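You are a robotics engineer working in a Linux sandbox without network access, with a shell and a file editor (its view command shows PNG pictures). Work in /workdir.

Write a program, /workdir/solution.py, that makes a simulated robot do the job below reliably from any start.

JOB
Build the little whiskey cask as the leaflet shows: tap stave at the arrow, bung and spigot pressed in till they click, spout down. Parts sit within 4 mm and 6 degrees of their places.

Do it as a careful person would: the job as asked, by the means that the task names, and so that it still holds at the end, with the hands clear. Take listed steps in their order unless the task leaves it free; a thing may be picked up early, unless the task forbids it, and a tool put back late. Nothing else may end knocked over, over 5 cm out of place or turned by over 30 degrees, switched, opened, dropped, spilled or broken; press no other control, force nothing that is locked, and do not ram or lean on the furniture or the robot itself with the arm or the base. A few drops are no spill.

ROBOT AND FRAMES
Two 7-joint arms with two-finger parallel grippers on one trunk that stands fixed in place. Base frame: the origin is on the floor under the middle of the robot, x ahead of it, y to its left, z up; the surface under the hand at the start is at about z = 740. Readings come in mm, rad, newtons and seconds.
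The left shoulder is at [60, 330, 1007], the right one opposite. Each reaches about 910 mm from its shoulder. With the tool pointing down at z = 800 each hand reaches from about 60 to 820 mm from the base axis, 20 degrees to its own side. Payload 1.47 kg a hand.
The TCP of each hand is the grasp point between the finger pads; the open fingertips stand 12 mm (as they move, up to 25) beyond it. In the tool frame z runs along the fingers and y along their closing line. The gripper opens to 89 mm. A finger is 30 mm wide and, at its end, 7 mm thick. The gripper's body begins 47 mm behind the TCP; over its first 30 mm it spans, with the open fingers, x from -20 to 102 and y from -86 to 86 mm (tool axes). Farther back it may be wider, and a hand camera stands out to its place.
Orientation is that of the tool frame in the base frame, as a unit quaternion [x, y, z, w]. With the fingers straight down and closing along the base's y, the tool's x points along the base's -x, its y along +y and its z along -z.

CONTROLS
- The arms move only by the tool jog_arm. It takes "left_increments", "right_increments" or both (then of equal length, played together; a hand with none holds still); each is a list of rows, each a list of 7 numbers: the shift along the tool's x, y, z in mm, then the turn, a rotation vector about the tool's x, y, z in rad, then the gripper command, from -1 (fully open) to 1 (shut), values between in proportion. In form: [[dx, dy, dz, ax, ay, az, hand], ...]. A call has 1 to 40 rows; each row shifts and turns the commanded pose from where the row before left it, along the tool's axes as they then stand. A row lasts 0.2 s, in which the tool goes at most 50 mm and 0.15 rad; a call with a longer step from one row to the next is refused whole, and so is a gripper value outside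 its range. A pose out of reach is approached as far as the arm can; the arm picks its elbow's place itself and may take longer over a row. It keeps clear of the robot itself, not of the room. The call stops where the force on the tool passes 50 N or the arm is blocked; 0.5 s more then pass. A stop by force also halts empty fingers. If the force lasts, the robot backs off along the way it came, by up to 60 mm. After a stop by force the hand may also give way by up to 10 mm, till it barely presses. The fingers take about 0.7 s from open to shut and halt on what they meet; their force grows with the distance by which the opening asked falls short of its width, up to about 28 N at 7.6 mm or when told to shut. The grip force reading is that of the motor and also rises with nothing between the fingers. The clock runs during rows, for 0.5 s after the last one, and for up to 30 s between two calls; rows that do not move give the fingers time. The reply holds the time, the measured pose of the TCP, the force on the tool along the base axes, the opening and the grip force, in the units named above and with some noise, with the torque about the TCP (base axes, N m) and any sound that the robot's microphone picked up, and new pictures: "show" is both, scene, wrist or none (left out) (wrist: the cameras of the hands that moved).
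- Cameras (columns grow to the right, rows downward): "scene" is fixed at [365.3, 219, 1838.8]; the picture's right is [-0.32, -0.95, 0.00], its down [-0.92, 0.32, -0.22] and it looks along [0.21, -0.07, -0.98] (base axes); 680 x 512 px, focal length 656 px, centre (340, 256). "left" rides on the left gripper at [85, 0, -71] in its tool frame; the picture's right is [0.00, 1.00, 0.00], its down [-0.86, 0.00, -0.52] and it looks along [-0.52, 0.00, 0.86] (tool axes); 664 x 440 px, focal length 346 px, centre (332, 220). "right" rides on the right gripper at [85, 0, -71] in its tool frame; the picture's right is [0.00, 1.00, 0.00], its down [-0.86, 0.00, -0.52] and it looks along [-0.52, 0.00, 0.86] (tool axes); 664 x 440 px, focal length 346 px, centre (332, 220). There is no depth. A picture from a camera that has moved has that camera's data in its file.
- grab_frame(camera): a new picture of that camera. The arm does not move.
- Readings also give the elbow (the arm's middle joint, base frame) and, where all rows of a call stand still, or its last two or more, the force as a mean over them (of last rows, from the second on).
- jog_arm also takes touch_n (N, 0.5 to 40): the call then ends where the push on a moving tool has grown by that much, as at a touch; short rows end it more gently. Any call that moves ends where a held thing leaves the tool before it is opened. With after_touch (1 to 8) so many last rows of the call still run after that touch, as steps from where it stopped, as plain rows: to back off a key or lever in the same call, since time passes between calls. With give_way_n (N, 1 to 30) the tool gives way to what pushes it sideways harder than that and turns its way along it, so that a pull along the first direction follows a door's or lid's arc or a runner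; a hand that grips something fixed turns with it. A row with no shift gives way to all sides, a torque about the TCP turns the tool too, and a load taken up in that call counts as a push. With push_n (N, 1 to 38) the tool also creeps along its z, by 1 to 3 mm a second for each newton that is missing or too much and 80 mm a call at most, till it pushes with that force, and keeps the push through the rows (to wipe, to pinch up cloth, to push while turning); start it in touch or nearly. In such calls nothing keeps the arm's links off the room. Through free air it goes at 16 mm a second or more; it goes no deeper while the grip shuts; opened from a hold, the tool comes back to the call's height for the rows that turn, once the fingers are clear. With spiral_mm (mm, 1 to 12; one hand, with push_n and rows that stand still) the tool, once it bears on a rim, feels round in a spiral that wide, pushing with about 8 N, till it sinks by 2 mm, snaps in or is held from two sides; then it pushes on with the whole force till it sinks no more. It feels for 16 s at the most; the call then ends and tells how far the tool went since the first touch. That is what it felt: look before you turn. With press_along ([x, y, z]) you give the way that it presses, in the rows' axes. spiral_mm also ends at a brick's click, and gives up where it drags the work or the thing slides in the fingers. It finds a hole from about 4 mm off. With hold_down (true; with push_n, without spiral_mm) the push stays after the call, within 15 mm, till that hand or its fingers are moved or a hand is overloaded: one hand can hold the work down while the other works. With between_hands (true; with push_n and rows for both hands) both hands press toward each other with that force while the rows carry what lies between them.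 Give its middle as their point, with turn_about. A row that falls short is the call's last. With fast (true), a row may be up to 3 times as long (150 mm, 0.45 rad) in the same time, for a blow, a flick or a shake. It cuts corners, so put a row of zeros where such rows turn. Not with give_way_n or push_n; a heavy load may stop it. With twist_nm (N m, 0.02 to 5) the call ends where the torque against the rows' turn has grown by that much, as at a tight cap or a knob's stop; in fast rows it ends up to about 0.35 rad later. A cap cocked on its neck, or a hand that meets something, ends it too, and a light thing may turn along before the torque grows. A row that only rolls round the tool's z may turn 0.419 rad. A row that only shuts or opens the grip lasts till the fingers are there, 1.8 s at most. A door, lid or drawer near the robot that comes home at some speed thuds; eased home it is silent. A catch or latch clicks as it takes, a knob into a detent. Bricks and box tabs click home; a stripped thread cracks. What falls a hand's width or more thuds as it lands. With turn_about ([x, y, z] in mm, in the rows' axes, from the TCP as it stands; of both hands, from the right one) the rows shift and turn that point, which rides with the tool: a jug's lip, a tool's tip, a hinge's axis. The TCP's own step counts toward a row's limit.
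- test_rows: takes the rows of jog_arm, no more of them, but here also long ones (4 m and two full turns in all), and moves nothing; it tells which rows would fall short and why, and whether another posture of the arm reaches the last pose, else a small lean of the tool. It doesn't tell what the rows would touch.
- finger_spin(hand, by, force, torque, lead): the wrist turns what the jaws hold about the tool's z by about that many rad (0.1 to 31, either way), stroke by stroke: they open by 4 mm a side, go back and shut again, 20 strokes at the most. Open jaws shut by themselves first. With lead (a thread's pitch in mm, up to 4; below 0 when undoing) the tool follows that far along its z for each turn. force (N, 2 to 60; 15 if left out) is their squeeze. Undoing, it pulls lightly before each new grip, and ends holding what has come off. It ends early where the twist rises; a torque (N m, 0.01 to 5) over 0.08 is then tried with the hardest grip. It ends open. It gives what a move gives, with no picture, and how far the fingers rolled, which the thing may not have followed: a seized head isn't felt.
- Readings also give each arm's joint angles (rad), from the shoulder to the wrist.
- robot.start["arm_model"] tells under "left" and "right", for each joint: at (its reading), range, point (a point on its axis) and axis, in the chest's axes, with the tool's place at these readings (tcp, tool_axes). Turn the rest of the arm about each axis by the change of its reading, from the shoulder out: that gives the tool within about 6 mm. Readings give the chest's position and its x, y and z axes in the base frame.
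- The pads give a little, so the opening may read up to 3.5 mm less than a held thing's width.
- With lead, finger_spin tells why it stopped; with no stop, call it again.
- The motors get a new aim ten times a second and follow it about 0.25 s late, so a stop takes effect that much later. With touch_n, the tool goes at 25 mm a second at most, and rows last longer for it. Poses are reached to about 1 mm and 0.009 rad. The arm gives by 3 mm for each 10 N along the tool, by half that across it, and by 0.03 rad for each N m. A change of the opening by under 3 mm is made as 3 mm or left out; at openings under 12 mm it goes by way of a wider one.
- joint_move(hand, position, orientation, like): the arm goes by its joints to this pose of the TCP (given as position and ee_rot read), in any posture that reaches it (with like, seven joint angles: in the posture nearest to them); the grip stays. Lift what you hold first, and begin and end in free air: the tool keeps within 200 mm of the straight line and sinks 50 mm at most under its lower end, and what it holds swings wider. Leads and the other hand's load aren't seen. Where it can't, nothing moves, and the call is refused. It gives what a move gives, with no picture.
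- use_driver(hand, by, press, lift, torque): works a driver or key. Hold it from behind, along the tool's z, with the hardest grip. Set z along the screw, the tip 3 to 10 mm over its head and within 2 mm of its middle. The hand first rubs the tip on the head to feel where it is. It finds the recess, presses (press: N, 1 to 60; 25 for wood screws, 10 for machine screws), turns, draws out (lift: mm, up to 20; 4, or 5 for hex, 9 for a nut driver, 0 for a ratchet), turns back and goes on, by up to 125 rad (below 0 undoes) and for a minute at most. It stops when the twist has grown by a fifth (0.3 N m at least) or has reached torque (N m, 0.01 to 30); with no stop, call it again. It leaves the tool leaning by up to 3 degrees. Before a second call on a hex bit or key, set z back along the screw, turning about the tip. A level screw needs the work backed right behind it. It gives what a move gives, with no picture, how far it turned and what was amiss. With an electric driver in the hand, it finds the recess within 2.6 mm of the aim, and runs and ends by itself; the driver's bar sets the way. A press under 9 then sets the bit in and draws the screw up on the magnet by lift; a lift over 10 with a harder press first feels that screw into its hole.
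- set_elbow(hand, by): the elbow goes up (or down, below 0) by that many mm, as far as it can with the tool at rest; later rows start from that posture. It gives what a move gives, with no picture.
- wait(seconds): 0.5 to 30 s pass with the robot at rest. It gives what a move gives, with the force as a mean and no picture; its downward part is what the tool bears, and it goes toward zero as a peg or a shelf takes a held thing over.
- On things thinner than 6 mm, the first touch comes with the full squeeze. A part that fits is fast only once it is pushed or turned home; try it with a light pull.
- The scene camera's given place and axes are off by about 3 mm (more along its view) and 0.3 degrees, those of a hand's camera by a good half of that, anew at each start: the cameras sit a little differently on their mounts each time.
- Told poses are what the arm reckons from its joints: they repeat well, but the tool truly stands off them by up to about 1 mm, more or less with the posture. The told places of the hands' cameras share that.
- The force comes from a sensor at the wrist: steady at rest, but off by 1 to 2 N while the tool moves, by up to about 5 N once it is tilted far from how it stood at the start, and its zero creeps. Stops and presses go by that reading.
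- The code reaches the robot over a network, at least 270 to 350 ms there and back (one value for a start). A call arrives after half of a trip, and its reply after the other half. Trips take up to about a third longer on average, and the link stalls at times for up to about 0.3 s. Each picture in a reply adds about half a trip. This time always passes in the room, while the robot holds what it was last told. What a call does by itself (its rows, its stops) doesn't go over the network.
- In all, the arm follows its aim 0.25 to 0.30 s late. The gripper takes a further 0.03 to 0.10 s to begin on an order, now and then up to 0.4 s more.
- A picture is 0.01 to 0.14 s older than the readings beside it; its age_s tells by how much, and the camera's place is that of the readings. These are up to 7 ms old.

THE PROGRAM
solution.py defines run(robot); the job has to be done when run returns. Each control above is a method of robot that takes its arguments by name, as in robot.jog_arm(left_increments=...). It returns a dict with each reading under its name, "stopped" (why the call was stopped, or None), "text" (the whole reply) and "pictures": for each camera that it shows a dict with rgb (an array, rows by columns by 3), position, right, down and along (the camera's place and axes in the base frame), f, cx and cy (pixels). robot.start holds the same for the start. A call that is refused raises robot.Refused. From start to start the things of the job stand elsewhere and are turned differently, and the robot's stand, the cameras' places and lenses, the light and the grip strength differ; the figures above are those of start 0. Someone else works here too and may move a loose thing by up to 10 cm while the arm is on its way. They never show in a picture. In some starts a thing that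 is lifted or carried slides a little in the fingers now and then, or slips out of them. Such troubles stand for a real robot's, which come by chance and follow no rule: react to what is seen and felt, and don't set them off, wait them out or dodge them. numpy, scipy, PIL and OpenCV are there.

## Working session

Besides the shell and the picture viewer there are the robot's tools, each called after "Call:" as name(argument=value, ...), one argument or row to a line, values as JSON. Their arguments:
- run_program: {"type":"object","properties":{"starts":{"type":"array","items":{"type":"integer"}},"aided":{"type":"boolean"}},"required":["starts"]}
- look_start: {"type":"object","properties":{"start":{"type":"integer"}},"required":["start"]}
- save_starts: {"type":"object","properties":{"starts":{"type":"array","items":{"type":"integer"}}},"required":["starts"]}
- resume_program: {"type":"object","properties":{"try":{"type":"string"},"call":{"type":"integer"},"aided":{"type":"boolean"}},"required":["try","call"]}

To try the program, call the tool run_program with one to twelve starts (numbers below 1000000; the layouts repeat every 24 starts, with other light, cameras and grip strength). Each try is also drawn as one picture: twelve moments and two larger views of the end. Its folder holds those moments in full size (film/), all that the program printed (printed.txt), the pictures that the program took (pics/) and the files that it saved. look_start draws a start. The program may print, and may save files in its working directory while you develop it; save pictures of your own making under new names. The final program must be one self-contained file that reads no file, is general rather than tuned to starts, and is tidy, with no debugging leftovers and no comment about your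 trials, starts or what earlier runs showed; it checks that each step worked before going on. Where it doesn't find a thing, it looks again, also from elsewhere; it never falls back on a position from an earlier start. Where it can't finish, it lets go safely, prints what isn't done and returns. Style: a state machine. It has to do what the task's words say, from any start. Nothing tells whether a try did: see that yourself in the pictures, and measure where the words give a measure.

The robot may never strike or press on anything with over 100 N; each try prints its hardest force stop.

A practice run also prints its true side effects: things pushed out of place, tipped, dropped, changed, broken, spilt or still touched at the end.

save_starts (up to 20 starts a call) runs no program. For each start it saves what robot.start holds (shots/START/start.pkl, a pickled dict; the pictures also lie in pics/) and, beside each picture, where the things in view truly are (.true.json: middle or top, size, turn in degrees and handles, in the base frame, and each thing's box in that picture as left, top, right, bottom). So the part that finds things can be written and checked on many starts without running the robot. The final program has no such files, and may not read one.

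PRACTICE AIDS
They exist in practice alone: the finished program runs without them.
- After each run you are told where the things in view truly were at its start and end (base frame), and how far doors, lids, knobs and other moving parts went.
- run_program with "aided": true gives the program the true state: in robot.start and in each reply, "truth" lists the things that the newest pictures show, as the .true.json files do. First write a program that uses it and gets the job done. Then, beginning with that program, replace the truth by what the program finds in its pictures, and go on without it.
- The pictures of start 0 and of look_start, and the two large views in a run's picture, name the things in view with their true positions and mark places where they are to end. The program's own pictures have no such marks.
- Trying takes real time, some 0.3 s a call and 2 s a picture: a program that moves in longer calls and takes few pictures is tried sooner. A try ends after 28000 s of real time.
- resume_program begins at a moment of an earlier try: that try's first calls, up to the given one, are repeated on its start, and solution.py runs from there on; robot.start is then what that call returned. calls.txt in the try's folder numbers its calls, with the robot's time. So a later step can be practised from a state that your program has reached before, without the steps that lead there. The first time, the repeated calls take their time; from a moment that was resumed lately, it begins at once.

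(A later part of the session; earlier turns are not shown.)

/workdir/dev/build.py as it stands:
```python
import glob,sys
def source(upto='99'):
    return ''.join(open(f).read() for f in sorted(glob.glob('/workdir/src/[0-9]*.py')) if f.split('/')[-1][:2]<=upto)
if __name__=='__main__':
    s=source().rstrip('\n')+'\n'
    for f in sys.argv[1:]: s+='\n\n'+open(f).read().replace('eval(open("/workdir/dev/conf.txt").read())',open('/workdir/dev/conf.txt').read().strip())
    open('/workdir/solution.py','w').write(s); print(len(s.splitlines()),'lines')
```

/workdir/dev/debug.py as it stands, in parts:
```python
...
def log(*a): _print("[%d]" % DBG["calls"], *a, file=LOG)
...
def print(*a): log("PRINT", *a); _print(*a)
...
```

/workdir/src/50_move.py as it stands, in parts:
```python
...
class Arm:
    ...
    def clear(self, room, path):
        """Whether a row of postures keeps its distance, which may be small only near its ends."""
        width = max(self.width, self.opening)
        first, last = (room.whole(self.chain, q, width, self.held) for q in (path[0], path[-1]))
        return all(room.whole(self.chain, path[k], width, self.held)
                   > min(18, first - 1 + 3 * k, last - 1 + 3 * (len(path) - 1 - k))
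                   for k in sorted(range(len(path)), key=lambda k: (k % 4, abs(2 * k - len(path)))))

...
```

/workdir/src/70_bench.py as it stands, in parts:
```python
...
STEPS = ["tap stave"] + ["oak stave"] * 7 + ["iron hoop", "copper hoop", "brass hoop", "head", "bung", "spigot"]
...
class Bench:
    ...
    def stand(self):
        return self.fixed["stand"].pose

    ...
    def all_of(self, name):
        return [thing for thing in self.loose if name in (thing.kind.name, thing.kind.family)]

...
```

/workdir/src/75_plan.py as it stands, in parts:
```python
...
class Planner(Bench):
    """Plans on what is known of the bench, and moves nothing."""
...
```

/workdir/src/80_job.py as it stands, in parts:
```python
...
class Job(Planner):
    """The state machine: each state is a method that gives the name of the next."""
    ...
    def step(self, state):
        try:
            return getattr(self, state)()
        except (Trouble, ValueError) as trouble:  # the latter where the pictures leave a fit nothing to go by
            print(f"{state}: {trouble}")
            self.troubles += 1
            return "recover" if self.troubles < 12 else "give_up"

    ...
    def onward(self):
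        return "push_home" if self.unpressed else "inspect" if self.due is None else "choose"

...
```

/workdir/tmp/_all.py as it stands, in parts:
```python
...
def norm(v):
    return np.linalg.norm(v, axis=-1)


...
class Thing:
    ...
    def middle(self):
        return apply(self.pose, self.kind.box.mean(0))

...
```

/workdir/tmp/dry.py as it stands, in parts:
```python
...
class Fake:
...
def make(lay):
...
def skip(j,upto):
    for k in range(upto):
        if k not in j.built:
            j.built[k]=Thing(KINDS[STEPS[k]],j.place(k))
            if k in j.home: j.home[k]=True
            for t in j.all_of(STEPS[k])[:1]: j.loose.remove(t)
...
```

```bash
cd /workdir/tmp; cat > t40.py <<'E'
"""dry run with unknown obstacles in joint space"""
from dry import *
class No(Exception): pass
Fake.Refused=No
old=Fake.joint_move
rng=np.random.default_rng(int(sys.argv[3]))
walls=[]
def jm(s,hand,position,orientation,like):
    a=getattr(s.job,hand);path=np.linspace(a.q,np.array(like),40)
    if rng.random()<0.06 and np.abs(path[0]-path[-1]).max()>0.6: walls.append((hand,path[rng.integers(20,40)]))
    for h,q in walls:
        d=np.abs(path-q).max(1)
        if h==hand and d.min()<min(0.15,d[0]-1e-6): raise No('no way')
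    return old(s,hand,position,orientation,like)
Fake.joint_move=jm
Job.survey=lambda s:s.onward()
for lay in map(int,sys.argv[4:]):
    j=make(lay);skip(j,int(sys.argv[1]));state='choose';walls.clear();t0=time.time()
    while state not in('done','inspect') and len(j.built)<int(sys.argv[2])+(state=='push_home'):
        j.left.robot.state=state
        if state=='choose' and not j.all_of(STEPS[j.due]): skip(j,j.due+1);state=j.onward();continue
        state=j.step(state)
    print(lay,state,len(j.built),'walls',len(walls),'%.0fs'%(time.time()-t0),flush=True)
E
(timeout 500 python3 t40.py 0 14 1 5 4 > o1.txt 2>&1 &) ; sleep 4; timeout 500 python3 dry.py 8 14 5 4 17 9 > o2.txt 2>&1; sleep 60; cut -c1-170 o1.txt o2.txt | tail -50
```

```text
set_down: joint_move was refused: no way
approach: joint_move was refused: no way
approach: joint_move was refused: no way
approach: joint_move was refused: no way
5 inspect 14 walls 4 117s
 5 Rho!1.3 Rho!1.5 Rho!1.4 Rhe!2.1 bu~8.2 bu!4.3 push sp~4.4 sp!2.6 push 25s 171 calls
 4 Rho!1.5 Rho!1.7 Rho!1.6 Rhe!1.9 bu~7.3 bu!3.2 push sp~3.8 sp!2.8 19s 160 calls
17 Rho!1.4 Rho!1.6 Rho!1.3 Rhe!2.2 Rbu!4.7 push sp~4.2 sp!2.4 16s 143 calls
 9 Rho!1.4 Rho!1.6 Rho!1.3 Rhe!2.8 bu~8.8 bu!3.5 push sp~3.8 sp!2.6 47s 160 calls
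```

```bash
cd /workdir; cat > dev/exp.py <<'E'
def exp(job, robot, real, state):
    state = job.step("survey")
    if state != "choose": return state
    pick = int(job.stand[0, 3] * 7 + job.stand[1, 3] * 3)
    def force(thing, place, keep):
        kept = Planner.ways_down, Planner.at_hand, Planner.seats, Planner.free_spots
        Planner.ways_down = lambda self, arm, th: [w for w in kept[0](self, arm, th) if keep(w[1][-1])]
        Planner.at_hand = lambda *a: False; Planner.seats = lambda *a: []
        Planner.free_spots = lambda *a: [(np.array(place, float), 0.5, 200)]
        plan = functools.partial(job.plan_any_grasp, job.left, thing, False)
        action = plan(); st = "choose"
        log("PRINT EXP", thing.kind.name, place, action and action.cost)
        if action is not None:
            job.hand, job.thing, job.plan, job.action = job.left, thing, plan, action
            st = "approach"
            while st in ("approach", "take", "set_down", "recover"):
                log("STATE", st); st = job.step(st)
        Planner.ways_down, Planner.at_hand, Planner.seats, Planner.free_spots = kept
        job.loose = [t for t in job.loose if norm(t.middle[:2] - place) > 40]
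        return st
    spots = [(420, 535), (335, 400), (345, 520), (330, 230)]
    for thing in job.all_of("tap stave"): force(thing, spots[pick % 4], lambda t: abs(t[2, 2]) < 0.3)
    for thing in job.all_of("bung"): force(thing, [(310, 120), (500, 560), (300, 200), (380, 550)][pick % 4], lambda t: True)
    job.troubles = 0
    log("PRINT EXP done")
    return "survey"
E
echo "dict(exp=True)" > dev/conf.txt; python3 dev/build.py dev/debug.py; sleep 100; cut -c1-150 tmp/o1.txt | tail
```

```text
3105 lines
set_down: joint_move was refused: no way
approach: joint_move was refused: no way
approach: joint_move was refused: no way
approach: joint_move was refused: no way
5 inspect 14 walls 4 117s
approach: joint_move was refused: no way
approach: joint_move was refused: no way
set_spigot: joint_move was refused: no way
4 inspect 14 walls 3 126s
```

Call:
run_program(
  starts=[484,485,492,493,494,495,496,497,498,499],
)

```text
start 484: the program ran to its end; ended at 2086 s after 1167 calls; force stops 0; side effects: none; picture: runs/032_start484/film.png
truly, at the start (base frame, mm): cask stand middle [587.0, 58.0, 761.0], turned -94.0 degrees; tap stave middle [423.0, 366.0, 808.0], turned -70.0 degrees; oak stave middle [400.0, 262.0, 749.0], turned -174.0 degrees; oak stave middle [404.0, 188.0, 755.0], turned 105.0 degrees; oak stave middle [510.0, 515.0, 748.0], turned -165.0 degrees; oak stave middle [493.0, 309.0, 754.0], turned -162.0 degrees; oak stave middle [615.0, 251.0, 754.0], turned 1.0 degrees; oak stave middle [566.0, 526.0, 748.0], turned 13.0 degrees; oak stave middle [780.0, 243.0, 802.0], turned 63.0 degrees; iron hoop middle [573.0, -130.0, 746.0], turned 1.0 degrees; copper hoop middle [729.0, -110.0, 746.0], turned -81.0 degrees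; brass hoop middle [399.0, -237.0, 746.0], turned -123.0 degrees; cask head middle [694.0, -270.0, 754.0], turned -9.0 degrees; bung middle [705.0, 27.0, 752.0], turned 179.0 degrees; brass spigot middle [754.0, 144.0, 773.0], turned -79.0 degrees; stave holder middle [526.0, 327.0, 750.0], turned -70.0 degrees
truly, at the end (base frame, mm): cask stand middle [588.0, 58.0, 761.0], turned -94.0 degrees; tap stave middle [548.0, 61.0, 827.0], turned -94.0 degrees; oak stave middle [639.0, 91.0, 826.0], turned 130.0 degrees; oak stave middle [568.0, 97.0, 826.0], turned -139.0 degrees; oak stave middle [605.0, 109.0, 826.0], turned 176.0 degrees; iron hoop middle [600.0, 57.0, 841.0], turned 45.0 degrees; copper hoop middle [600.0, 57.0, 860.0], turned -101.0 degrees; brass hoop middle [601.0, 57.0, 881.0], turned -87.0 degrees; cask head middle [601.0, 57.0, 896.0], turned -38.0 degrees; bung middle [601.0, 57.0, 911.0], turned 132.0 degrees; brass spigot middle [532.0, 62.0, 807.0], turned -94.0 degrees; finial middle [570.0, -405.0, 759.0], turned -90.0 degrees; finial middle [570.0, -475.0, 759.0], turned -90.0 degrees; stave holder middle [525.0, 327.0, 750.0], turned -70.0 degrees; spreader disc middle [570.0, -545.0, 753.0], turned -90.0 degrees; plain pillar middle [645.0, -545.0, 798.0], turned -90.0 degrees
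take: the bung isn't between the fingers as it should be
take: the oak stave isn't between the fingers as it should be
set_stave: the tap stave slipped out of the left hand
take: the oak stave slipped out of the left hand
take: the head isn't between the fingers as it should be
The cask is built.
END done built 14 calls 1166

start 485: the program ran to its end; ended at 1664 s after 969 calls; force stops 0; side effects: none; picture: runs/032_start485/film.png
truly, at the start (base frame, mm): cask stand middle [620.0, 65.0, 761.0], turned 2.0 degrees; tap stave middle [578.0, 397.0, 808.0], turned -92.0 degrees; oak stave middle [463.0, 147.0, 748.0], turned -60.0 degrees; oak stave middle [483.0, 223.0, 748.0], turned 129.0 degrees; oak stave middle [727.0, 399.0, 807.0], turned -75.0 degrees; oak stave middle [676.0, 325.0, 769.0], turned 65.0 degrees; oak stave middle [606.0, 304.0, 767.0], turned -142.0 degrees; oak stave middle [754.0, 397.0, 809.0], turned -90.0 degrees; oak stave middle [771.0, 235.0, 764.0], turned -126.0 degrees; iron hoop middle [556.0, -129.0, 746.0], turned -67.0 degrees; copper hoop middle [722.0, -95.0, 746.0], turned -91.0 degrees; brass hoop middle [575.0, -296.0, 746.0], turned -7.0 degrees; cask head middle [727.0, -233.0, 754.0], turned 169.0 degrees; bung middle [782.0, 74.0, 757.0], turned -173.0 degrees; brass spigot middle [753.0, 111.0, 773.0], turned -78.0 degrees; finial middle [570.0, -405.0, 759.0], turned -90.0 degrees
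truly, at the end (base frame, mm): cask stand middle [620.0, 65.0, 761.0], turned 2.0 degrees; oak stave middle [568.0, 76.0, 826.0], turned -88.0 degrees; oak stave middle [619.0, 130.0, 826.0], turned -178.0 degrees; oak stave middle [656.0, 115.0, 826.0], turned 136.0 degrees; oak stave middle [583.0, 114.0, 826.0], turned -133.0 degrees; oak stave middle [585.0, 40.0, 826.0], turned -43.0 degrees; iron hoop middle [620.0, 78.0, 840.0], turned -84.0 degrees; copper hoop middle [620.0, 78.0, 860.0], turned -63.0 degrees; brass hoop middle [620.0, 78.0, 881.0], turned 69.0 degrees; cask head middle [620.0, 80.0, 896.0], turned 150.0 degrees; bung middle [620.0, 80.0, 910.0], turned 142.0 degrees; brass spigot middle [623.0, 9.0, 806.0], turned 1.0 degrees; finial middle [570.0, -405.0, 759.0], turned -90.0 degrees; finial middle [570.0, -475.0, 759.0], turned -90.0 degrees; spreader disc middle [570.0, -545.0, 753.0], turned -90.0 degrees; plain pillar middle [645.0, -545.0, 798.0], turned -90.0 degrees
choose: no tap stave can be taken
choose: no tap stave can be taken
The cask is built.
END done built 14 calls 965

start 492: the program ran to its end; ended at 3001 s after 1372 calls; force stops 0; side effects: none; picture: runs/032_start492/film.png
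truly, at the start (base frame, mm): cask stand middle [592.0, 60.0, 761.0], turned -90.0 degrees; tap stave middle [566.0, 357.0, 808.0], turned -90.0 degrees; oak stave middle [429.0, 243.0, 748.0], turned -158.0 degrees; oak stave middle [531.0, 171.0, 749.0], turned 58.0 degrees; oak stave middle [497.0, 413.0, 748.0], turned 90.0 degrees; oak stave middle [615.0, 304.0, 754.0], turned -178.0 degrees; oak stave middle [648.0, 213.0, 808.0], turned -90.0 degrees; oak stave middle [693.0, 292.0, 754.0], turned -4.0 degrees; oak stave middle [738.0, 174.0, 753.0], turned -6.0 degrees; iron hoop middle [405.0, 4.0, 746.0], turned -23.0 degrees; copper hoop middle [697.0, -91.0, 746.0], turned -90.0 degrees; brass hoop middle [608.0, -286.0, 746.0], turned 91.0 degrees; cask head middle [781.0, -271.0, 754.0], turned -118.0 degrees; bung middle [740.0, -16.0, 757.0], turned 148.0 degrees; brass spigot middle [759.0, 69.0, 773.0], turned -78.0 degrees; stave holder middle [650.0, 285.0, 750.0], turned -90.0 degrees
truly, at the end (base frame, mm): cask stand middle [593.0, 60.0, 761.0], turned -90.0 degrees; tap stave middle [552.0, 59.0, 826.0], turned -90.0 degrees; oak stave middle [607.0, 8.0, 826.0], turned 0.0 degrees; oak stave middle [569.0, 96.0, 826.0], turned -135.0 degrees; oak stave middle [570.0, 22.0, 826.0], turned -44.0 degrees; oak stave middle [607.0, 112.0, 826.0], turned 179.0 degrees; oak stave middle [643.0, 96.0, 826.0], turned 134.0 degrees; iron hoop middle [606.0, 60.0, 840.0], turned 13.0 degrees; copper hoop middle [606.0, 60.0, 860.0], turned -127.0 degrees; brass hoop middle [606.0, 59.0, 881.0], turned 128.0 degrees; cask head middle [605.0, 59.0, 896.0], turned -149.0 degrees; bung middle [605.0, 59.0, 910.0], turned 162.0 degrees; brass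 spigot middle [537.0, 59.0, 806.0], turned -90.0 degrees; finial middle [570.0, -405.0, 759.0], turned -90.0 degrees; finial middle [570.0, -475.0, 759.0], turned -90.0 degrees; spreader disc middle [570.0, -545.0, 753.0], turned -90.0 degrees
approach: joint_move was refused: it found no way there; nothing moved
take: the oak stave slipped out of the left hand
slide: the oak stave didn't slide as it should
slide: the oak stave didn't slide as it should
set_stave: the oak stave doesn't go in
choose: no oak stave can be taken
choose: no oak stave can be taken
choose: no oak stave can be taken
choose: no oak stave can be taken
choose: no oak stave can be taken
choose: no oak stave can be taken
choose: no oak stave can be taken
choose: no oak stave can be taken
choose: no oak stave can be taken
The cask is built.
END done built 14 calls 1365

start 493: the program ran to its end; ended at 1633 s after 905 calls; force stops 0; side effects: none; picture: runs/032_start493/film.png
truly, at the start (base frame, mm): cask stand middle [593.0, 4.0, 761.0], turned -93.0 degrees; tap stave middle [566.0, 307.0, 808.0], turned -90.0 degrees; oak stave middle [468.0, 303.0, 748.0], turned 73.0 degrees; oak stave middle [431.0, 98.0, 748.0], turned -147.0 degrees; oak stave middle [779.0, 301.0, 754.0], turned 59.0 degrees; oak stave middle [618.0, 270.0, 808.0], turned -135.0 degrees; oak stave middle [656.0, 84.0, 754.0], turned 70.0 degrees; oak stave middle [650.0, 434.0, 748.0], turned 177.0 degrees; oak stave middle [755.0, 221.0, 765.0], turned 73.0 degrees; iron hoop middle [596.0, -167.0, 746.0], turned -85.0 degrees; copper hoop middle [740.0, -150.0, 746.0], turned -90.0 degrees; brass hoop middle [432.0, -289.0, 746.0], turned 19.0 degrees; cask head middle [679.0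, -327.0, 754.0], turned -42.0 degrees; bung middle [719.0, -41.0, 752.0], turned 80.0 degrees; brass spigot middle [756.0, 72.0, 773.0], turned -95.0 degrees; finial middle [570.0, -455.0, 759.0], turned -90.0 degrees
truly, at the end (base frame, mm): cask stand middle [594.0, 4.0, 761.0], turned -93.0 degrees; tap stave middle [553.0, 8.0, 826.0], turned -93.0 degrees; oak stave middle [645.0, 39.0, 826.0], turned 132.0 degrees; oak stave middle [568.0, -31.0, 827.0], turned -48.0 degrees; oak stave middle [573.0, 43.0, 826.0], turned -138.0 degrees; oak stave middle [609.0, 56.0, 826.0], turned 177.0 degrees; iron hoop middle [606.0, 5.0, 841.0], turned 26.0 degrees; copper hoop middle [606.0, 5.0, 861.0], turned -127.0 degrees; brass hoop middle [606.0, 5.0, 882.0], turned 36.0 degrees; cask head middle [607.0, 6.0, 896.0], turned -101.0 degrees; bung middle [607.0, 6.0, 911.0], turned 135.0 degrees; brass spigot middle [538.0, 9.0, 806.0], turned -93.0 degrees; finial middle [570.0, -455.0, 759.0], turned -90.0 degrees; finial middle [570.0, -525.0, 759.0], turned -90.0 degrees; spreader disc middle [570.0, -595.0, 753.0], turned -90.0 degrees; sealing ring middle [645.0, -455.0, 752.0], turned -90.0 degrees
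The cask is built.
END done built 14 calls 904

start 494: the program ran to its end; ended at 1540 s after 851 calls; force stops 0; side effects: none; picture: runs/032_start494/film.png
truly, at the start (base frame, mm): cask stand middle [604.0, 66.0, 761.0], turned -102.0 degrees; tap stave middle [566.0, 357.0, 808.0], turned -90.0 degrees; oak stave middle [446.0, 374.0, 748.0], turned -168.0 degrees; oak stave middle [382.0, 216.0, 748.0], turned 94.0 degrees; oak stave middle [611.0, 441.0, 748.0], turned -164.0 degrees; oak stave middle [648.0, 285.0, 808.0], turned -90.0 degrees; oak stave middle [671.0, 220.0, 769.0], turned -67.0 degrees; oak stave middle [796.0, 396.0, 748.0], turned 15.0 degrees; oak stave middle [691.0, 328.0, 754.0], turned 179.0 degrees; iron hoop middle [558.0, -127.0, 746.0], turned -89.0 degrees; copper hoop middle [718.0, -119.0, 746.0], turned -87.0 degrees; brass hoop middle [468.0, -270.0, 746.0], turned 80.0 degrees; cask head middle [844.0, -287.0, 754.0], turned 149.0 degrees; bung middle [808.0, 63.0, 751.0], turned 16.0 degrees; brass spigot middle [753.0, 117.0, 773.0], turned -88.0 degrees; finial middle [570.0, -405.0, 759.0], turned -90.0 degrees
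truly, at the end (base frame, mm): cask stand middle [604.0, 66.0, 761.0], turned -102.0 degrees; tap stave middle [560.0, 76.0, 826.0], turned -102.0 degrees; oak stave middle [653.0, 28.0, 790.0], turned 59.0 degrees; oak stave middle [399.0, 258.0, 802.0], turned -1.0 degrees; oak stave middle [606.0, 13.0, 826.0], turned -12.0 degrees; oak stave middle [573.0, 35.0, 826.0], turned -56.0 degrees; oak stave middle [421.0, 380.0, 802.0], turned 180.0 degrees; oak stave middle [796.0, 396.0, 748.0], turned 15.0 degrees; oak stave middle [691.0, 328.0, 754.0], turned 179.0 degrees; iron hoop middle [558.0, -127.0, 746.0], turned -89.0 degrees; copper hoop middle [718.0, -119.0, 746.0], turned -87.0 degrees; brass hoop middle [468.0, -270.0, 746.0], turned 80.0 degrees; cask head middle [844.0, -287.0, 754.0], turned 149.0 degrees; bung middle [799.0, 66.0, 751.0], turned 63.0 degrees; brass spigot middle [753.0, 117.0, 773.0], turned -88.0 degrees; knurled pillar middle [720.0, -405.0, 803.0], turned -90.0 degrees
take: the bung slipped out of the left hand
take: the oak stave slipped out of the left hand
set_down: the oak stave slipped out of the left hand
set_stave: the oak stave slipped out of the left hand
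set_stave: the stave met something on its way down
set_stave: the stave met something on its way down
set_stave: the stave met something on its way down
set_stave: the stave met something on its way down
set_stave: the stave met something on its way down
set_stave: the stave met something on its way down
set_stave: the stave met something on its way down
set_stave: the stave met something on its way down
set_stave: the stave met something on its way down
set_stave: the stave met something on its way down
Not done: oak stave, oak stave, oak stave, oak stave, oak stave, iron hoop, copper hoop, brass hoop, head, bung, spigot
END done built 3 calls 851

start 495: the program ran to its end; ended at 1630 s after 978 calls; force stops 0; side effects: none; picture: runs/032_start495/film.png
truly, at the start (base frame, mm): cask stand middle [489.0, 132.0, 761.0], turned 91.0 degrees; tap stave middle [566.0, 407.0, 808.0], turned -90.0 degrees; oak stave middle [568.0, 335.0, 808.0], turned -90.0 degrees; oak stave middle [444.0, 291.0, 748.0], turned 155.0 degrees; oak stave middle [643.0, 497.0, 748.0], turned 89.0 degrees; oak stave middle [648.0, 335.0, 808.0], turned -90.0 degrees; oak stave middle [664.0, 202.0, 748.0], turned -107.0 degrees; oak stave middle [713.0, 506.0, 802.0], turned -90.0 degrees; oak stave middle [779.0, 375.0, 748.0], turned -9.0 degrees; iron hoop middle [513.0, -39.0, 746.0], turned -107.0 degrees; copper hoop middle [718.0, -55.0, 746.0], turned -90.0 degrees; brass hoop middle [489.0, -206.0, 746.0], turned 155.0 degrees; cask head middle [766.0, -238.0, 754.0], turned -169.0 degrees; bung middle [745.0, 81.0, 752.0], turned 102.0 degrees; brass spigot middle [660.0, 105.0, 773.0], turned -87.0 degrees; finial middle [570.0, -355.0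, 759.0], turned -90.0 degrees
truly, at the end (base frame, mm): cask stand middle [489.0, 132.0, 761.0], turned 91.0 degrees; oak stave middle [476.0, 184.0, 826.0], turned 180.0 degrees; oak stave middle [424.0, 133.0, 826.0], turned -90.0 degrees; oak stave middle [439.0, 95.0, 826.0], turned -45.0 degrees; oak stave middle [512.0, 169.0, 826.0], turned 135.0 degrees; oak stave middle [476.0, 80.0, 826.0], turned 1.0 degrees; oak stave middle [440.0, 169.0, 826.0], turned -136.0 degrees; iron hoop middle [476.0, 132.0, 840.0], turned 19.0 degrees; copper hoop middle [476.0, 132.0, 860.0], turned -65.0 degrees; brass hoop middle [476.0, 132.0, 881.0], turned -139.0 degrees; cask head middle [475.0, 132.0, 896.0], turned -67.0 degrees; bung middle [474.0, 132.0, 911.0], turned -140.0 degrees; brass spigot middle [545.0, 133.0, 806.0], turned 90.0 degrees; finial middle [570.0, -425.0, 759.0], turned -90.0 degrees; finial middle [570.0, -355.0, 759.0], turned -90.0 degrees; spreader disc middle [570.0, -495.0, 753.0], turned -90.0 degrees
approach: joint_move was refused: it found no way there; nothing moved
take: the oak stave slipped out of the left hand
The cask is built.
END done built 14 calls 966

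start 496: the program ran to its end; ended at 1499 s after 935 calls; force stops 0; side effects: none; picture: runs/032_start496/film.png
truly, at the start (base frame, mm): cask stand middle [555.0, 66.0, 761.0], turned -93.0 degrees; tap stave middle [566.0, 357.0, 808.0], turned -90.0 degrees; oak stave middle [568.0, 285.0, 808.0], turned -90.0 degrees; oak stave middle [653.0, 133.0, 755.0], turned 29.0 degrees; oak stave middle [597.0, 480.0, 748.0], turned -116.0 degrees; oak stave middle [682.0, 310.0, 767.0], turned 93.0 degrees; oak stave middle [665.0, 268.0, 772.0], turned -148.0 degrees; oak stave middle [756.0, 407.0, 749.0], turned 27.0 degrees; oak stave middle [840.0, 318.0, 748.0], turned -48.0 degrees; iron hoop middle [453.0, -144.0, 746.0], turned -169.0 degrees; copper hoop middle [718.0, -94.0, 746.0], turned -84.0 degrees; brass hoop middle [602.0, -297.0, 746.0], turned -3.0 degrees; cask head middle [752.0, -230.0, 754.0], turned 179.0 degrees; bung middle [736.0, 22.0, 762.0], turned -114.0 degrees; brass spigot middle [758.0, 70.0, 773.0], turned -114.0 degrees; finial middle [570.0, -405.0, 759.0], turned -90.0 degrees
truly, at the end (base frame, mm): cask stand middle [556.0, 66.0, 761.0], turned -93.0 degrees; tap stave middle [515.0, 70.0, 826.0], turned -93.0 degrees; oak stave middle [534.0, 105.0, 826.0], turned -137.0 degrees; oak stave middle [606.0, 102.0, 826.0], turned 134.0 degrees; oak stave middle [570.0, 118.0, 826.0], turned 178.0 degrees; iron hoop middle [568.0, 66.0, 840.0], turned -178.0 degrees; copper hoop middle [568.0, 66.0, 860.0], turned -138.0 degrees; brass hoop middle [568.0, 66.0, 881.0], turned 17.0 degrees; cask head middle [568.0, 67.0, 896.0], turned 132.0 degrees; bung middle [567.0, 67.0, 911.0],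 turned 145.0 degrees; brass spigot middle [500.0, 70.0, 806.0], turned -93.0 degrees; finial middle [570.0, -405.0, 759.0], turned -90.0 degrees; finial middle [570.0, -475.0, 759.0], turned -90.0 degrees; spreader disc middle [570.0, -545.0, 753.0], turned -90.0 degrees; plain pillar middle [645.0, -545.0, 798.0], turned -90.0 degrees; rosemary basket middle [645.0, -475.0, 766.0], turned -90.0 degrees
approach: joint_move was refused: it found no way there; nothing moved
choose: no oak stave can be taken
The cask is built.
END done built 14 calls 928

start 497: the program ran to its end; ended at 1461 s after 858 calls; force stops 0; side effects: none; picture: runs/032_start497/film.png
truly, at the start (base frame, mm): cask stand middle [613.0, 52.0, 761.0], turned -87.0 degrees; tap stave middle [566.0, 357.0, 808.0], turned -90.0 degrees; oak stave middle [614.0, 301.0, 754.0], turned -4.0 degrees; oak stave middle [497.0, 252.0, 748.0], turned 170.0 degrees; oak stave middle [629.0, 508.0, 748.0], turned -23.0 degrees; oak stave middle [699.0, 235.0, 754.0], turned -167.0 degrees; oak stave middle [648.0, 213.0, 808.0], turned -90.0 degrees; oak stave middle [728.0, 357.0, 808.0], turned -90.0 degrees; oak stave middle [779.0, 353.0, 748.0], turned -17.0 degrees; iron hoop middle [569.0, -114.0, 746.0], turned -85.0 degrees; copper hoop middle [734.0, -112.0, 746.0], turned -90.0 degrees; brass hoop middle [606.0, -257.0, 746.0], turned -93.0 degrees; cask head middle [763.0, -285.0, 754.0], turned 50.0 degrees; bung middle [747.0, -12.0, 752.0], turned 38.0 degrees; brass spigot middle [763.0, 104.0, 773.0], turned -104.0 degrees; finial middle [570.0, -405.0, 759.0], turned -90.0 degrees
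truly, at the end (base frame, mm): cask stand middle [613.0, 52.0, 761.0], turned -87.0 degrees; tap stave middle [573.0, 50.0, 826.0], turned -87.0 degrees; oak stave middle [589.0, 88.0, 826.0], turned -132.0 degrees; oak stave middle [625.0, 104.0, 826.0], turned -177.0 degrees; oak stave middle [591.0, 14.0, 826.0], turned -43.0 degrees; oak stave middle [661.0, 90.0, 826.0], turned 137.0 degrees; iron hoop middle [626.0, 53.0, 840.0], turned -159.0 degrees; copper hoop middle [626.0, 52.0, 860.0], turned -100.0 degrees; brass hoop middle [626.0, 52.0, 881.0], turned 38.0 degrees; cask head middle [627.0, 53.0, 896.0], turned 29.0 degrees; bung middle [627.0, 53.0, 911.0], turned 173.0 degrees; brass spigot middle [557.0, 50.0, 806.0], turned -87.0 degrees; finial middle [570.0, -405.0, 759.0], turned -90.0 degrees; finial middle [570.0, -475.0, 759.0], turned -90.0 degrees; spreader disc middle [570.0, -545.0, 753.0], turned -90.0 degrees; plain pillar middle [645.0, -545.0, 798.0], turned -90.0 degrees
take: the fingers met something on the way to the bung
The cask is built.
END done built 14 calls 855

start 498: the program ran to its end; ended at 2119 s after 1191 calls; force stops 0; side effects: none; picture: runs/032_start498/film.png
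truly, at the start (base frame, mm): cask stand middle [545.0, 122.0, 761.0], turned -99.0 degrees; tap stave middle [652.0, 424.0, 808.0], turned -89.0 degrees; oak stave middle [489.0, 368.0, 748.0], turned -59.0 degrees; oak stave middle [514.0, 284.0, 748.0], turned 25.0 degrees; oak stave middle [840.0, 531.0, 748.0], turned 155.0 degrees; oak stave middle [771.0, 352.0, 769.0], turned -97.0 degrees; oak stave middle [737.0, 282.0, 808.0], turned -89.0 degrees; oak stave middle [924.0, 451.0, 748.0], turned -97.0 degrees; oak stave middle [854.0, 431.0, 760.0], turned 154.0 degrees; iron hoop middle [649.0, -92.0, 746.0], turned -83.0 degrees; copper hoop middle [790.0, -50.0, 746.0], turned -90.0 degrees; brass hoop middle [463.0, -106.0, 746.0], turned -19.0 degrees; cask head middle [759.0, -254.0, 754.0], turned -179.0 degrees; bung middle [677.0, 115.0, 752.0], turned -117.0 degrees; brass spigot middle [757.0, 161.0, 773.0], turned -87.0 degrees; finial middle [620.0, -355.0, 759.0], turned -90.0 degrees
truly, at the end (base frame, mm): cask stand middle [545.0, 122.0, 761.0], turned -99.0 degrees; tap stave middle [505.0, 129.0, 826.0], turned -98.0 degrees; oak stave middle [588.0, 79.0, 826.0], turned 36.0 degrees; oak stave middle [548.0, 70.0, 826.0], turned -9.0 degrees; oak stave middle [599.0, 150.0, 826.0], turned 127.0 degrees; oak stave middle [609.0, 112.0, 826.0], turned 82.0 degrees; oak stave middle [515.0, 91.0, 826.0], turned -54.0 degrees; oak stave middle [934.0, 487.0, 748.0], turned -132.0 degrees; oak stave middle [565.0, 171.0, 826.0], turned 171.0 degrees; iron hoop middle [649.0, -92.0, 746.0], turned -83.0 degrees; copper hoop middle [790.0, -50.0, 746.0], turned -90.0 degrees; brass hoop middle [463.0, -106.0, 746.0], turned -19.0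 degrees; cask head middle [759.0, -254.0, 754.0], turned -179.0 degrees; bung middle [670.0, 46.0, 752.0], turned -15.0 degrees; brass spigot middle [757.0, 161.0, 773.0], turned -87.0 degrees; finial middle [620.0, -425.0, 759.0], turned -90.0 degrees
take: the bung isn't between the fingers as it should be
approach: the oak stave isn't where it was
slide: the oak stave didn't slide as it should
survey: joint_move was refused: it found no way there; nothing moved
slide: the oak stave didn't slide as it should
slide: the oak stave didn't slide as it should
choose: no oak stave can be taken
choose: no oak stave can be taken
survey: joint_move was refused: it found no way there; nothing moved
choose: no oak stave can be taken
choose: no oak stave can be taken
choose: no oak stave can be taken
choose: no oak stave can be taken
choose: no oak stave can be taken
choose: no oak stave can be taken
choose: no oak stave can be taken
choose: no oak stave can be taken
choose: no oak stave can be taken
Not done: oak stave, iron hoop, copper hoop, brass hoop, head, bung, spigot
END done built 7 calls 1176

start 499: the program ran to its end; ended at 1516 s after 898 calls; force stops 0; side effects: none; picture: runs/032_start499/film.png
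truly, at the start (base frame, mm): cask stand middle [592.0, 60.0, 761.0], turned -90.0 degrees; tap stave middle [566.0, 357.0, 808.0], turned -90.0 degrees; oak stave middle [567.0, 286.0, 808.0], turned -90.0 degrees; oak stave middle [607.0, 213.0, 756.0], turned -167.0 degrees; oak stave middle [728.0, 456.0, 748.0], turned 65.0 degrees; oak stave middle [643.0, 314.0, 769.0], turned -120.0 degrees; oak stave middle [705.0, 277.0, 761.0], turned 173.0 degrees; oak stave middle [801.0, 294.0, 774.0], turned 45.0 degrees; oak stave middle [829.0, 319.0, 748.0], turned -51.0 degrees; iron hoop middle [409.0, -56.0, 746.0], turned -150.0 degrees; copper hoop middle [687.0, -98.0, 746.0], turned 78.0 degrees; brass hoop middle [573.0, -263.0, 746.0], turned -10.0 degrees; cask head middle [737.0, -275.0, 754.0], turned -128.0 degrees; bung middle [734.0, 71.0, 762.0], turned -97.0 degrees; brass spigot middle [742.0, 124.0, 773.0], turned -97.0 degrees
truly, at the end (base frame, mm): cask stand middle [593.0, 60.0, 761.0], turned -90.0 degrees; tap stave middle [552.0, 60.0, 826.0], turned -89.0 degrees; oak stave middle [570.0, 23.0, 826.0], turned -45.0 degrees; oak stave middle [570.0, 98.0, 826.0], turned -135.0 degrees; oak stave middle [642.0, 97.0, 826.0], turned 135.0 degrees; oak stave middle [606.0, 112.0, 826.0], turned 179.0 degrees; iron hoop middle [606.0, 61.0, 840.0], turned -173.0 degrees; copper hoop middle [606.0, 61.0, 860.0], turned 54.0 degrees; brass hoop middle [606.0, 61.0, 881.0], turned 33.0 degrees; cask head middle [607.0, 61.0, 896.0], turned -143.0 degrees; bung middle [607.0, 61.0, 911.0], turned 75.0 degrees; brass spigot middle [537.0, 60.0, 806.0], turned -89.0 degrees; finial middle [570.0, -405.0, 759.0], turned -90.0 degrees;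 finial middle [570.0, -475.0, 759.0], turned -90.0 degrees; spreader disc middle [570.0, -545.0, 753.0], turned -90.0 degrees; plain pillar middle [645.0, -545.0, 798.0], turned -90.0 degrees
approach: joint_move was refused: it found no way there; nothing moved
take: the iron hoop slipped out of the right hand
The cask is built.
END done built 14 calls 892
```

```bash
cd /workdir; cat tmp/lg.sh; for s in 492 495 496 498 499; do echo == $s; grep -n -B5 "PRINT.*refused" runs/032_start$s/log.txt | cut -c1-150 | head -14; done
```

```text
# lg.sh RUN FROM TO [all]
f=/workdir/runs/$1/log.txt
awk -v a=$2 -v b=$3 -v all=$4 '{n=substr($1,2,length($1)-2)+0} n>=a && n<=b && (all!="" || $0 !~ /^\[[0-9]*\]    [lr] j/ || $0 ~ /STOP [^t]/) && $0 !~ /STATE (approach|take|choose)/' $f | sed 's/  */ /g; s/\[ /[/g; s/ \]/]/g' | cut -c1-${W:-170}
== 492
82-[39]    l jog_ 5  [566.8 381.5 921.2] w 88.8 F [ 0.1 -0.4  0. ] t 103.8
83-[41]    l join 0  [422.4 665.3 972.2] w 88.8 F [-0.1 -0.7  0.3] t 107.2
84-[42]    l join 0  [470.4 430.7 804.7] w 88.8 F [-0.2 -0.4  0.2] t 109.1
85-[43]    l join 0  [475.1 377.9 819. ] w 88.8 F [ 0.2 -0.5  0.2] t 111.1
86-[44]    l join 0  [476.8 357.4 833.9] w 88.8 F [-0.6 -0.4  0. ] t 112.5
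87:[44] PRINT approach: joint_move was refused: it found no way there; nothing moved
== 495
81-[38]    l jog_ 5  [564.6 432.3 921.7] w 88.7 F [ 0.4 -0.1 -0.2] t 99.0
82-[40]    l join 0  [498.4 661.8 965.3] w 88.7 F [ 0.3 -0.1  0. ] t 101.7
83-[41]    l join 0  [489. 502. 798.] w 88.7 F [-0.3 -0.3 -0.4] t 103.4
84-[42]    l join 0  [488.6 426.9 839.1] w 88.7 F [ 0.4 -0.3 -0.1] t 105.2
85-[43]    l join 0  [488.  415.2 861.7] w 88.7 F [ 0.1  0.1 -0.3] t 107.0
86:[43] PRINT approach: joint_move was refused: it found no way there; nothing moved
== 496
75-[36] STATE approach
76-[37]    l jog_ 5  [565.8 383.6 920.9] w 88.8 F [0.3 0.  0.2] t 103.7
77-[39]    l join 0  [417.6 666.3 970.4] w 88.8 F [ 0.8  0.8 -0.3] t 107.0
78-[40]    l join 0  [470.6 435.2 813.1] w 88.8 F [ 1.   0.6 -0.4] t 108.9
79-[41]    l join 0  [475.4 383.8 828.1] w 88.8 F [ 1.5  0.5 -0.8] t 110.8
80:[41] PRINT approach: joint_move was refused: it found no way there; nothing moved
== 498
778-[604]    l jog_ 7  [684.2 717.4 978.4] w 88.8 F [0.1 0.7 0.5] t 1073.1
779-[606]    l join 0  [252.1 671.7 982.8] w 88.8 F [ 0.5 -0.2  0.1] t 1076.6
780-[608]    l join 0  [165.8 547.5 928.6] w 88.8 F [ 0.2  0.  -0.4] t 1079.5
781-[609]    l join 0  [144.5 476.  929.6] w 88.8 F [ 0.1  0.  -0.1] t 1081.2
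782-[610]    l join 0  [140.3 441.1 936.8] w 88.8 F [-0.1  0.  -0.5] t 1082.8
783:[610] PRINT survey: joint_move was refused: it found no way there; nothing moved
--
1189-[914]    l jog_ 7  [683.7 718.8 976.7] w 88.8 F [ 0.2  0.2 -0.2] t 1618.2
1190-[916]    l join 0  [252.8 671.7 982.1] w 88.8 F [0.7 0.3 0.1] t 1622.4
1191-[918]    l join 0  [166.5 547.2 929.7] w 88.8 F [ 0.5  0.  -0.2] t 1625.2
1192-[919]    l join 0  [144.1 475.5 930. ] w 88.8 F [ 0.5  0.  -0.2] t 1626.9
1193-[920]    l join 0  [140.3 441.6 937.1] w 88.8 F [ 0.9  0.7 -1.1] t 1628.4
1194:[920] PRINT survey: joint_move was refused: it found no way there; nothing moved
== 499
80-[37]    l jog_ 5  [565.1 381.9 922.4] w 88.8 F [-0.5  0.3 -0.5] t 98.4
81-[39]    l join 0  [423.8 664.  973. ] w 88.8 F [-1.5 -0.9 -0.2] t 102.8
82-[40]    l join 0  [475.8 431.5 814.5] w 88.8 F [-2.  -0.3 -1.4] t 105.7
83-[41]    l join 0  [480.3 380.9 829.2] w 88.8 F [-1.6 -0.5 -2. ] t 107.7
84-[42]    l join 0  [481.7 361.3 842.6] w 88.8 F [-2.1 -0.8 -1.9] t 109.4
85:[42] PRINT approach: joint_move was refused: it found no way there; nothing moved
```

```bash
cd /workdir; grep -h "PRINT EXP" runs/032_start*/log.txt | grep -v done | cut -c1-80 | tr '\n' ';'; echo; grep "PRINT\|TAKE\|missing\|CONFIRM" runs/032_start494/log.txt | cut -c1-170 | sed -n 8,48p
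```

```text
[45] PRINT EXP tap stave (335, 400) 10.361378219166934;[72] PRINT EXP bung (500, 560) 32.959347423010186;[37] PRINT EXP bung (310, 120) 8.36852179007948;[38] PRINT EXP tap stave (335, 400) 12.79063846688733;[48] PRINT EXP bung (500, 560) 6.338356871621437;[36] PRINT EXP tap stave (345, 520) None;[36] PRINT EXP bung (300, 200) 6.64530071374673;[36] PRINT EXP tap stave (345, 520) None;[36] PRINT EXP bung (300, 200) 9.354255270137916;[37] PRINT EXP tap stave (345, 520) 11.639598388306686;[46] PRINT EXP bung (300, 200) 6.293901466413677;[36] PRINT EXP tap stave (335, 400) 13.318013518384761;[44] PRINT EXP bung (500, 560) 8.438704474255315;[36] PRINT EXP tap stave (335, 400) 10.638210277981207;[74] PRINT EXP bung (500, 560) 6.534000846566091;[44] PRINT EXP tap stave (420, 535) None;[44] PRINT EXP bung (310, 120) 6.108673476759055;[36] PRINT EXP tap stave (335, 400) 12.852277577816334;[45] PRINT EXP bung (500, 560) 12.836313015227752;
[75] missing [] strays 0
[79] TAKE left tap stave [568. 358. 808.] tilt 0 cost 1.7 final 1 width 11.5 open 27.5 at [ 0.  -2.7 60.4] way [ 0.  0. -1.] down 0
[108] CONFIRM 0 ok  stand 
[114] TAKE left oak stave [649. 286. 808.] tilt 0 cost 1.6 final 1 width 11.5 open 27.5 at [-2.  -2.7 60.4] way [ 0.  0. -1.] down 0
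[146] CONFIRM 1 ok  stand 
[152] TAKE left oak stave [384. 217. 749.] tilt 90 cost 4.7 final 0 width 43.2 open 59.2 at [  0.  -20.1  23.8] way [ 0.    0.87 -0.5 ] down 30
[181] TAKE left oak stave [401. 261. 803.] tilt 0 cost 2.1 final 1 width 11.5 open 27.5 at [-2.  -2.7 60.4] way [ 0.  0. -1.] down 0
[188] PRINT take: the oak stave slipped out of the left hand
[214] missing [] strays 0
[218] TAKE left oak stave [613. 442. 749.] tilt 91 cost 4.8 final 0 width 41.1 open 57.1 at [  0.  -21.7  41.7] way [ 0.    0.71 -0.71] down 46
[250] TAKE left oak stave [421. 219. 803.] tilt 0 cost 2.0 final 1 width 11.5 open 27.5 at [-2.  -2.7 60.4] way [ 0.  0. -1.] down 0
[278] CONFIRM 2 ok  stand 
[286] TAKE left oak stave [390. 351. 749.] tilt 89 cost 4.3 final 0 width 41.1 open 57.1 at [  0.  -19.5  48.2] way [ 0.    0.5  -0.87] down 59
[295] PRINT set_down: the oak stave slipped out of the left hand
[320] missing [] strays 0
[324] TAKE left oak stave [415. 341. 750.] tilt 89 cost 4.6 final 0 width 43.3 open 59.3 at [ 0. 22. 24.] way [ 0.   -0.71 -0.71] down 44
[356] TAKE left oak stave [460. 384. 749.] tilt 90 cost 5.2 final 0 width 41.1 open 57.1 at [  0.  -21.8  41.8] way [ 0.    0.71 -0.71] down 45
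[385] TAKE left oak stave [423. 378. 803.] tilt 1 cost 2.1 final 1 width 11.5 open 27.5 at [-2.  -2.7 60.4] way [ 0.  0. -1.] down 1
[394] PRINT set_stave: the oak stave slipped out of the left hand
[419] missing [] strays 0
[424] TAKE left oak stave [672. 222. 770.] tilt 90 cost 5.4 final 0 width 45.3 open 61.3 at [ 0.  18.7 -5.5] way [ 0.   -0.97 -0.26] down 15
[451] TAKE left oak stave [362. 381. 803.] tilt 0 cost 2.0 final 1 width 11.5 open 27.5 at [-2.  -2.7 60.4] way [ 0.  0. -1.] down 0
[464] PRINT set_stave: the stave met something on its way down
[487] TAKE left oak stave [422. 381. 803.] tilt 0 cost 2.0 final 1 width 11.5 open 27.5 at [-2.  -2.7 60.4] way [ 0.  0. -1.] down 0
[504] PRINT set_stave: the stave met something on its way down
[534] missing [] strays 0
[538] TAKE left oak stave [422. 380. 803.] tilt 0 cost 2.0 final 1 width 11.5 open 27.5 at [-2.  -2.7 60.4] way [ 0.  0. -1.] down 0
[552] PRINT set_stave: the stave met something on its way down
[573] TAKE left oak stave [422. 381. 803.] tilt 0 cost 2.0 final 1 width 11.5 open 27.5 at [-2.  -2.7 60.4] way [ 0.  0. -1.] down 0
[588] PRINT set_stave: the stave met something on its way down
[618] missing [] strays 0
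[622] TAKE left oak stave [423. 382. 803.] tilt 0 cost 2.0 final 1 width 11.5 open 27.5 at [-2.  -2.7 60.4] way [ 0.  0. -1.] down 0
[636] PRINT set_stave: the stave met something on its way down
[657] TAKE left oak stave [422. 381. 803.] tilt 0 cost 2.0 final 1 width 11.5 open 27.5 at [-2.  -2.7 60.4] way [ 0.  0. -1.] down 0
[672] PRINT set_stave: the stave met something on its way down
[702] missing [] strays 0
[706] TAKE left oak stave [421. 381. 803.] tilt 0 cost 2.0 final 1 width 11.5 open 27.5 at [-2.  -2.7 60.4] way [ 0.  0. -1.] down 0
[724] PRINT set_stave: the stave met something on its way down
[747] TAKE left oak stave [422. 382. 803.] tilt 0 cost 2.0 final 1 width 11.5 open 27.5 at [-2.  -2.7 60.4] way [ 0.  0. -1.] down 0
[760] PRINT set_stave: the stave met something on its way down
[790] missing [] strays 0
```

```bash
cd /workdir; W=130 bash tmp/lg.sh 032_start494 386 470 | grep -v "hoop\|head\|leaflet\|holder\|spigot\|bung" | head -60; ls runs/032_start494/film
```

```text
[389] feel left -0.4
[392] STATE set_stave built 3 real 938
[394] PRINT set_stave: the oak stave slipped out of the left hand
[394] STATE recover built 3 real 944
[394] STATE survey built 3 real 944
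[419] recheck oak stave True [672. 221. 769.] [0.3 -0.5 -0.7 -0.7 -0.6 -0.]
[419] missing [] strays 0
[419] stand 0.48 [605. 68. 761.] tilt 0
[419] rack 0.69 [651. 286. 751.] tilt 0
[419] oak stave 0.76 [692. 329. 755.] tilt 90
[419] oak stave 0.69 [796. 397. 749.] tilt 90
[419] oak stave 0.68 [672. 221. 769.] tilt 90
[419] oak stave 0.70 [401. 259. 803.] tilt 0
[419] oak stave 0.50 [688. 326. 769.] tilt 88
[419] tap stave 0.68 [566. 76. 827.] tilt 0
[419] oak stave 0.65 [575. 37. 827.] tilt 0
[419] oak stave 0.70 [607. 15. 827.] tilt 0
[424] refit oak stave True 0.68 [672.3 221.5 769.8] tilt 89.8 [0.1 1. 1.1 -0.4 -0.4 0.] 
[424] TAKE left oak stave [672. 222. 770.] tilt 90 cost 5.4 final 0 width 45.3 open 61.3 at [0. 18.7 -5.5] way [0. -0.97 -0.26] do
[428] feel left -0.7
[431] STATE set_down built 3 real 1057
[437] load 0.62 [-3. -0.3 -0.6 6. -0.4 -1.7] 
[440] load 0.63 [-0.2 -0.1 0.2 0.5 -0.1 -0.1] 
[442] feel left 0.6
[446] refit oak stave True 0.66 [361.3 380.2 802.5] tilt 0.1 [1.5 0.2 0.3 -0.1 -0. -0.4] 
[451] refit oak stave True 0.65 [362. 381.1 802.5] tilt 0.1 [0.6 0.9 0. -0.1 0.1 1.6] 
[451] TAKE left oak stave [362. 381. 803.] tilt 0 cost 2.0 final 1 width 11.5 open 27.5 at [-2. -2.7 60.4] way [0. 0. -1.] down 0
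[455] feel left 0.6
[458] STATE set_stave built 3 real 1104
[462] load 0.63 [-1. 0.5 1.1 -0.9 -0.2 0.4] 
[464] feel left 12.6
[464] PRINT set_stave: the stave met something on its way down
[464] STATE recover built 3 real 1121
[465] STATE set_down built 3 real 1125
[469] load 0.61 [-0.6 0.3 0.1 -0.6 -0.2 0.7] 
00_0s.png
01_34s.png
02_109s.png
03_181s.png
04_255s.png
05_363s.png
06_516s.png
07_718s.png
08_937s.png
09_1158s.png
10_1359s.png
11_1540s.png
```

```bash
cd /workdir; W=150 bash tmp/lg.sh 032_start498 380 720 | grep -v "hoop\|head\|leaflet\|holder\|spigot\|bung\|rack\|stand\| 82[67]\.\] tilt 0\|load \|sighted" | head -70; ls runs/032_start494/d46* runs/032_start498/d[456]*refit* | tr '\n' ' '
```

```text
[381] refit oak stave True 0.46 [839.5 534.3 748.6] tilt 90.5 [0.8 1.7 0. -0.4 -0.3 -0.] 
[381] TAKE left oak stave [840. 534. 749.] tilt 91 cost 12.5 final 0 width 39.1 open 48.1 at [-6.6 -25.4 -54.3] way [0.22 0.91 0.34] down 22
[387] feel left 0.2
[390] STATE set_down built 5 real 890
[403] feel left 0.3
[407] refit oak stave True 0.64 [421. 282.6 748.6] tilt 90.3 [1. 2.2 0.6 -5.1 -0.2 -0.1] 
[413] refit oak stave False 0.64 [421. 282.6 748.6] tilt 90.3 [0. 0. 0. 0. 0. 0.] 
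[413] PRINT approach: the oak stave isn't where it was
[413] STATE recover built 5 real 924
[413] STATE survey built 5 real 924
[438] missing ['oak stave', 'oak stave'] strays 6465
[438] oak stave 0.61 [852. 433. 758.] tilt 95
[443] missing ['oak stave'] strays 3584
[443] oak stave 0.61 [852. 433. 758.] tilt 95
[443] oak stave 0.55 [422. 282. 749.] tilt 90
[448] refit oak stave True 0.61 [419.8 283.8 748.6] tilt 90.0 [-1.7 1.8 0. 0.2 -0. 0.2] 
[448] TAKE left oak stave [420. 284. 749.] tilt 90 cost 6.9 final 0 width 41.0 open 57.0 at [0. -21.2 46.2] way [0. 0.97 -0.26] down 16
[452] feel left 0.1
[455] STATE set_down built 5 real 1044
[471] feel left 0.8
[475] refit oak stave False 0.00 [399.9 259.8 802.6] tilt 0.3 [0. 0. 0. 0. 0. 0.] 
[475] PRINT seek oak stave
[488] refit oak stave True 0.55 [330.9 221.3 748.6] tilt 90.1 [-2.1 1.2 0. 1.4 0.5 -0.1] 
[488] TAKE left oak stave [331. 221. 749.] tilt 90 cost 7.1 final 0 width 41.0 open 57.0 at [0. -20.7 46.1] way [0. 0.97 -0.26] down 16
[493] feel left 0.1
[496] STATE set_down built 5 real 1141
[512] feel left 1.1
[516] refit oak stave True 0.64 [399. 261.6 802.5] tilt 0.2 [-0.6 1.8 -0.3 -0.1 -0.3 -0.5] 
[521] refit oak stave True 0.63 [399. 261.3 802.8] tilt 1.3 [0. -0.3 0.3 -0.4 -1.1 2.] 
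[521] TAKE left oak stave [399. 261. 803.] tilt 1 cost 1.8 final 1 width 11.5 open 27.5 at [-2. -2.7 60.4] way [0. 0. -1.] down 1
[526] feel left 0.2
[529] STATE set_stave built 5 real 1192
[535] feel left 0.4
[541] feel left -0.9
[542] feel left -0.1
[546] refit oak stave True 0.65 [600.5 150.9 825.4] tilt 1.5 [1.2 -1.9 0.3 -1.4 -0.9 0.2] 
[551] refit oak stave True 0.70 [853.5 433.8 758.5] tilt 95.3 [1.3 1.2 0.7 0. 0.7 -0.1] 
[551] STATE slide built 6 real 1233
[551] TAKE left oak stave [853. 434. 759.] tilt 95 cost 1.2 SLIDE drag [29.4 63.5 0. 0. 0. 0.]
[555] feel left 5.4
[562] refit oak stave False 0.70 [882.9 497.3 758.5] tilt 95.3 [0. 0. 0. 0. 0. 0.] 
[562] PRINT slide: the oak stave didn't slide as it should
[562] STATE recover built 6 real 1257
[562] STATE survey built 6 real 1257
[586] missing ['oak stave', 'oak stave'] strays 11489
[610] PRINT survey: joint_move was refused: it found no way there; nothing moved
[610] STATE recover built 6 real 1353
[611] STATE survey built 6 real 1354
[634] missing ['oak stave'] strays 11769
[634] oak stave 0.59 [869. 473. 757.] tilt 89
[639] missing ['oak stave'] strays 13090
[639] oak stave 0.59 [869. 473. 757.] tilt 89
[644] refit oak stave True 0.64 [869.1 473.7 756.2] tilt 91.4 [0.2 0.7 -1. -1.7 2.7 -0.4] 
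[644] STATE slide built 6 real 1422
[644] TAKE left oak stave [869. 474. 756.] tilt 91 cost 1.3 SLIDE drag [14.8 31.7 0. 0. 0. 0.]
[648] feel left 6.2
[655] refit oak stave True 0.51 [881.3 503.6 755.7] tilt 81.6 [-2.6 -1.8 -0.5 7.2 -7.5 -2.6] 
[659] refit oak stave True 0.66 [876.4 495.1 754.5] tilt 81.7 [-4.9 -8.5 -1.2 -0.5 -0.6 -0.1] 
[661] refit oak stave True 0.63 [876.3 494.7 752.4] tilt 81.4 [-0.1 -0.4 -2. 0.2 -0.4 -0.2] 
[661] STATE slide built 6 real 1453
[661] TAKE left oak stave [876. 495. 752.] tilt 81 cost 0.9 SLIDE drag [-18.8 29.5 0. 0. 0. 0.]
[667] feel left 8.5
[673] refit oak stave False 0.63 [857.5 524.2 752.4] tilt 81.4 [0. 0. 0. 0. 0. 0.] 
[673] PRINT slide: the oak stave didn't slide as it should
[673] STATE recover built 6 real 1472
[673] STATE survey built 6 real 1472
[697] missing [] strays 0
[697] oak stave 0.60 [851. 518. 749.] tilt 91
[697] oak stave 0.53 [934. 490. 749.] tilt 90
[702] refit oak stave True 0.62 [851. 518. 748.8] tilt 89.6 [-0. 0.4 0.1 1.1 2.5 0.1] 
runs/032_start494/d462_load.jpg runs/032_start494/d469_load.jpg runs/032_start498/d407_refit.jpg runs/032_start498/d413_refit.jpg runs/032_start498/d448_refit.jpg runs/032_start498/d475_refit.jpg runs/032_start498/d488_refit.jpg runs/032_start498/d516_refit.jpg runs/032_start498/d521_refit.jpg runs/032_start498/d546_refit.jpg runs/032_start498/d551_refit.jpg runs/032_start498/d562_refit.jpg runs/032_start498/d644_refit.jpg runs/032_start498/d655_refit.jpg runs/032_start498/d659_refit.jpg runs/032_start498/d661_refit.jpg runs/032_start498/d673_refit.jpg 
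```

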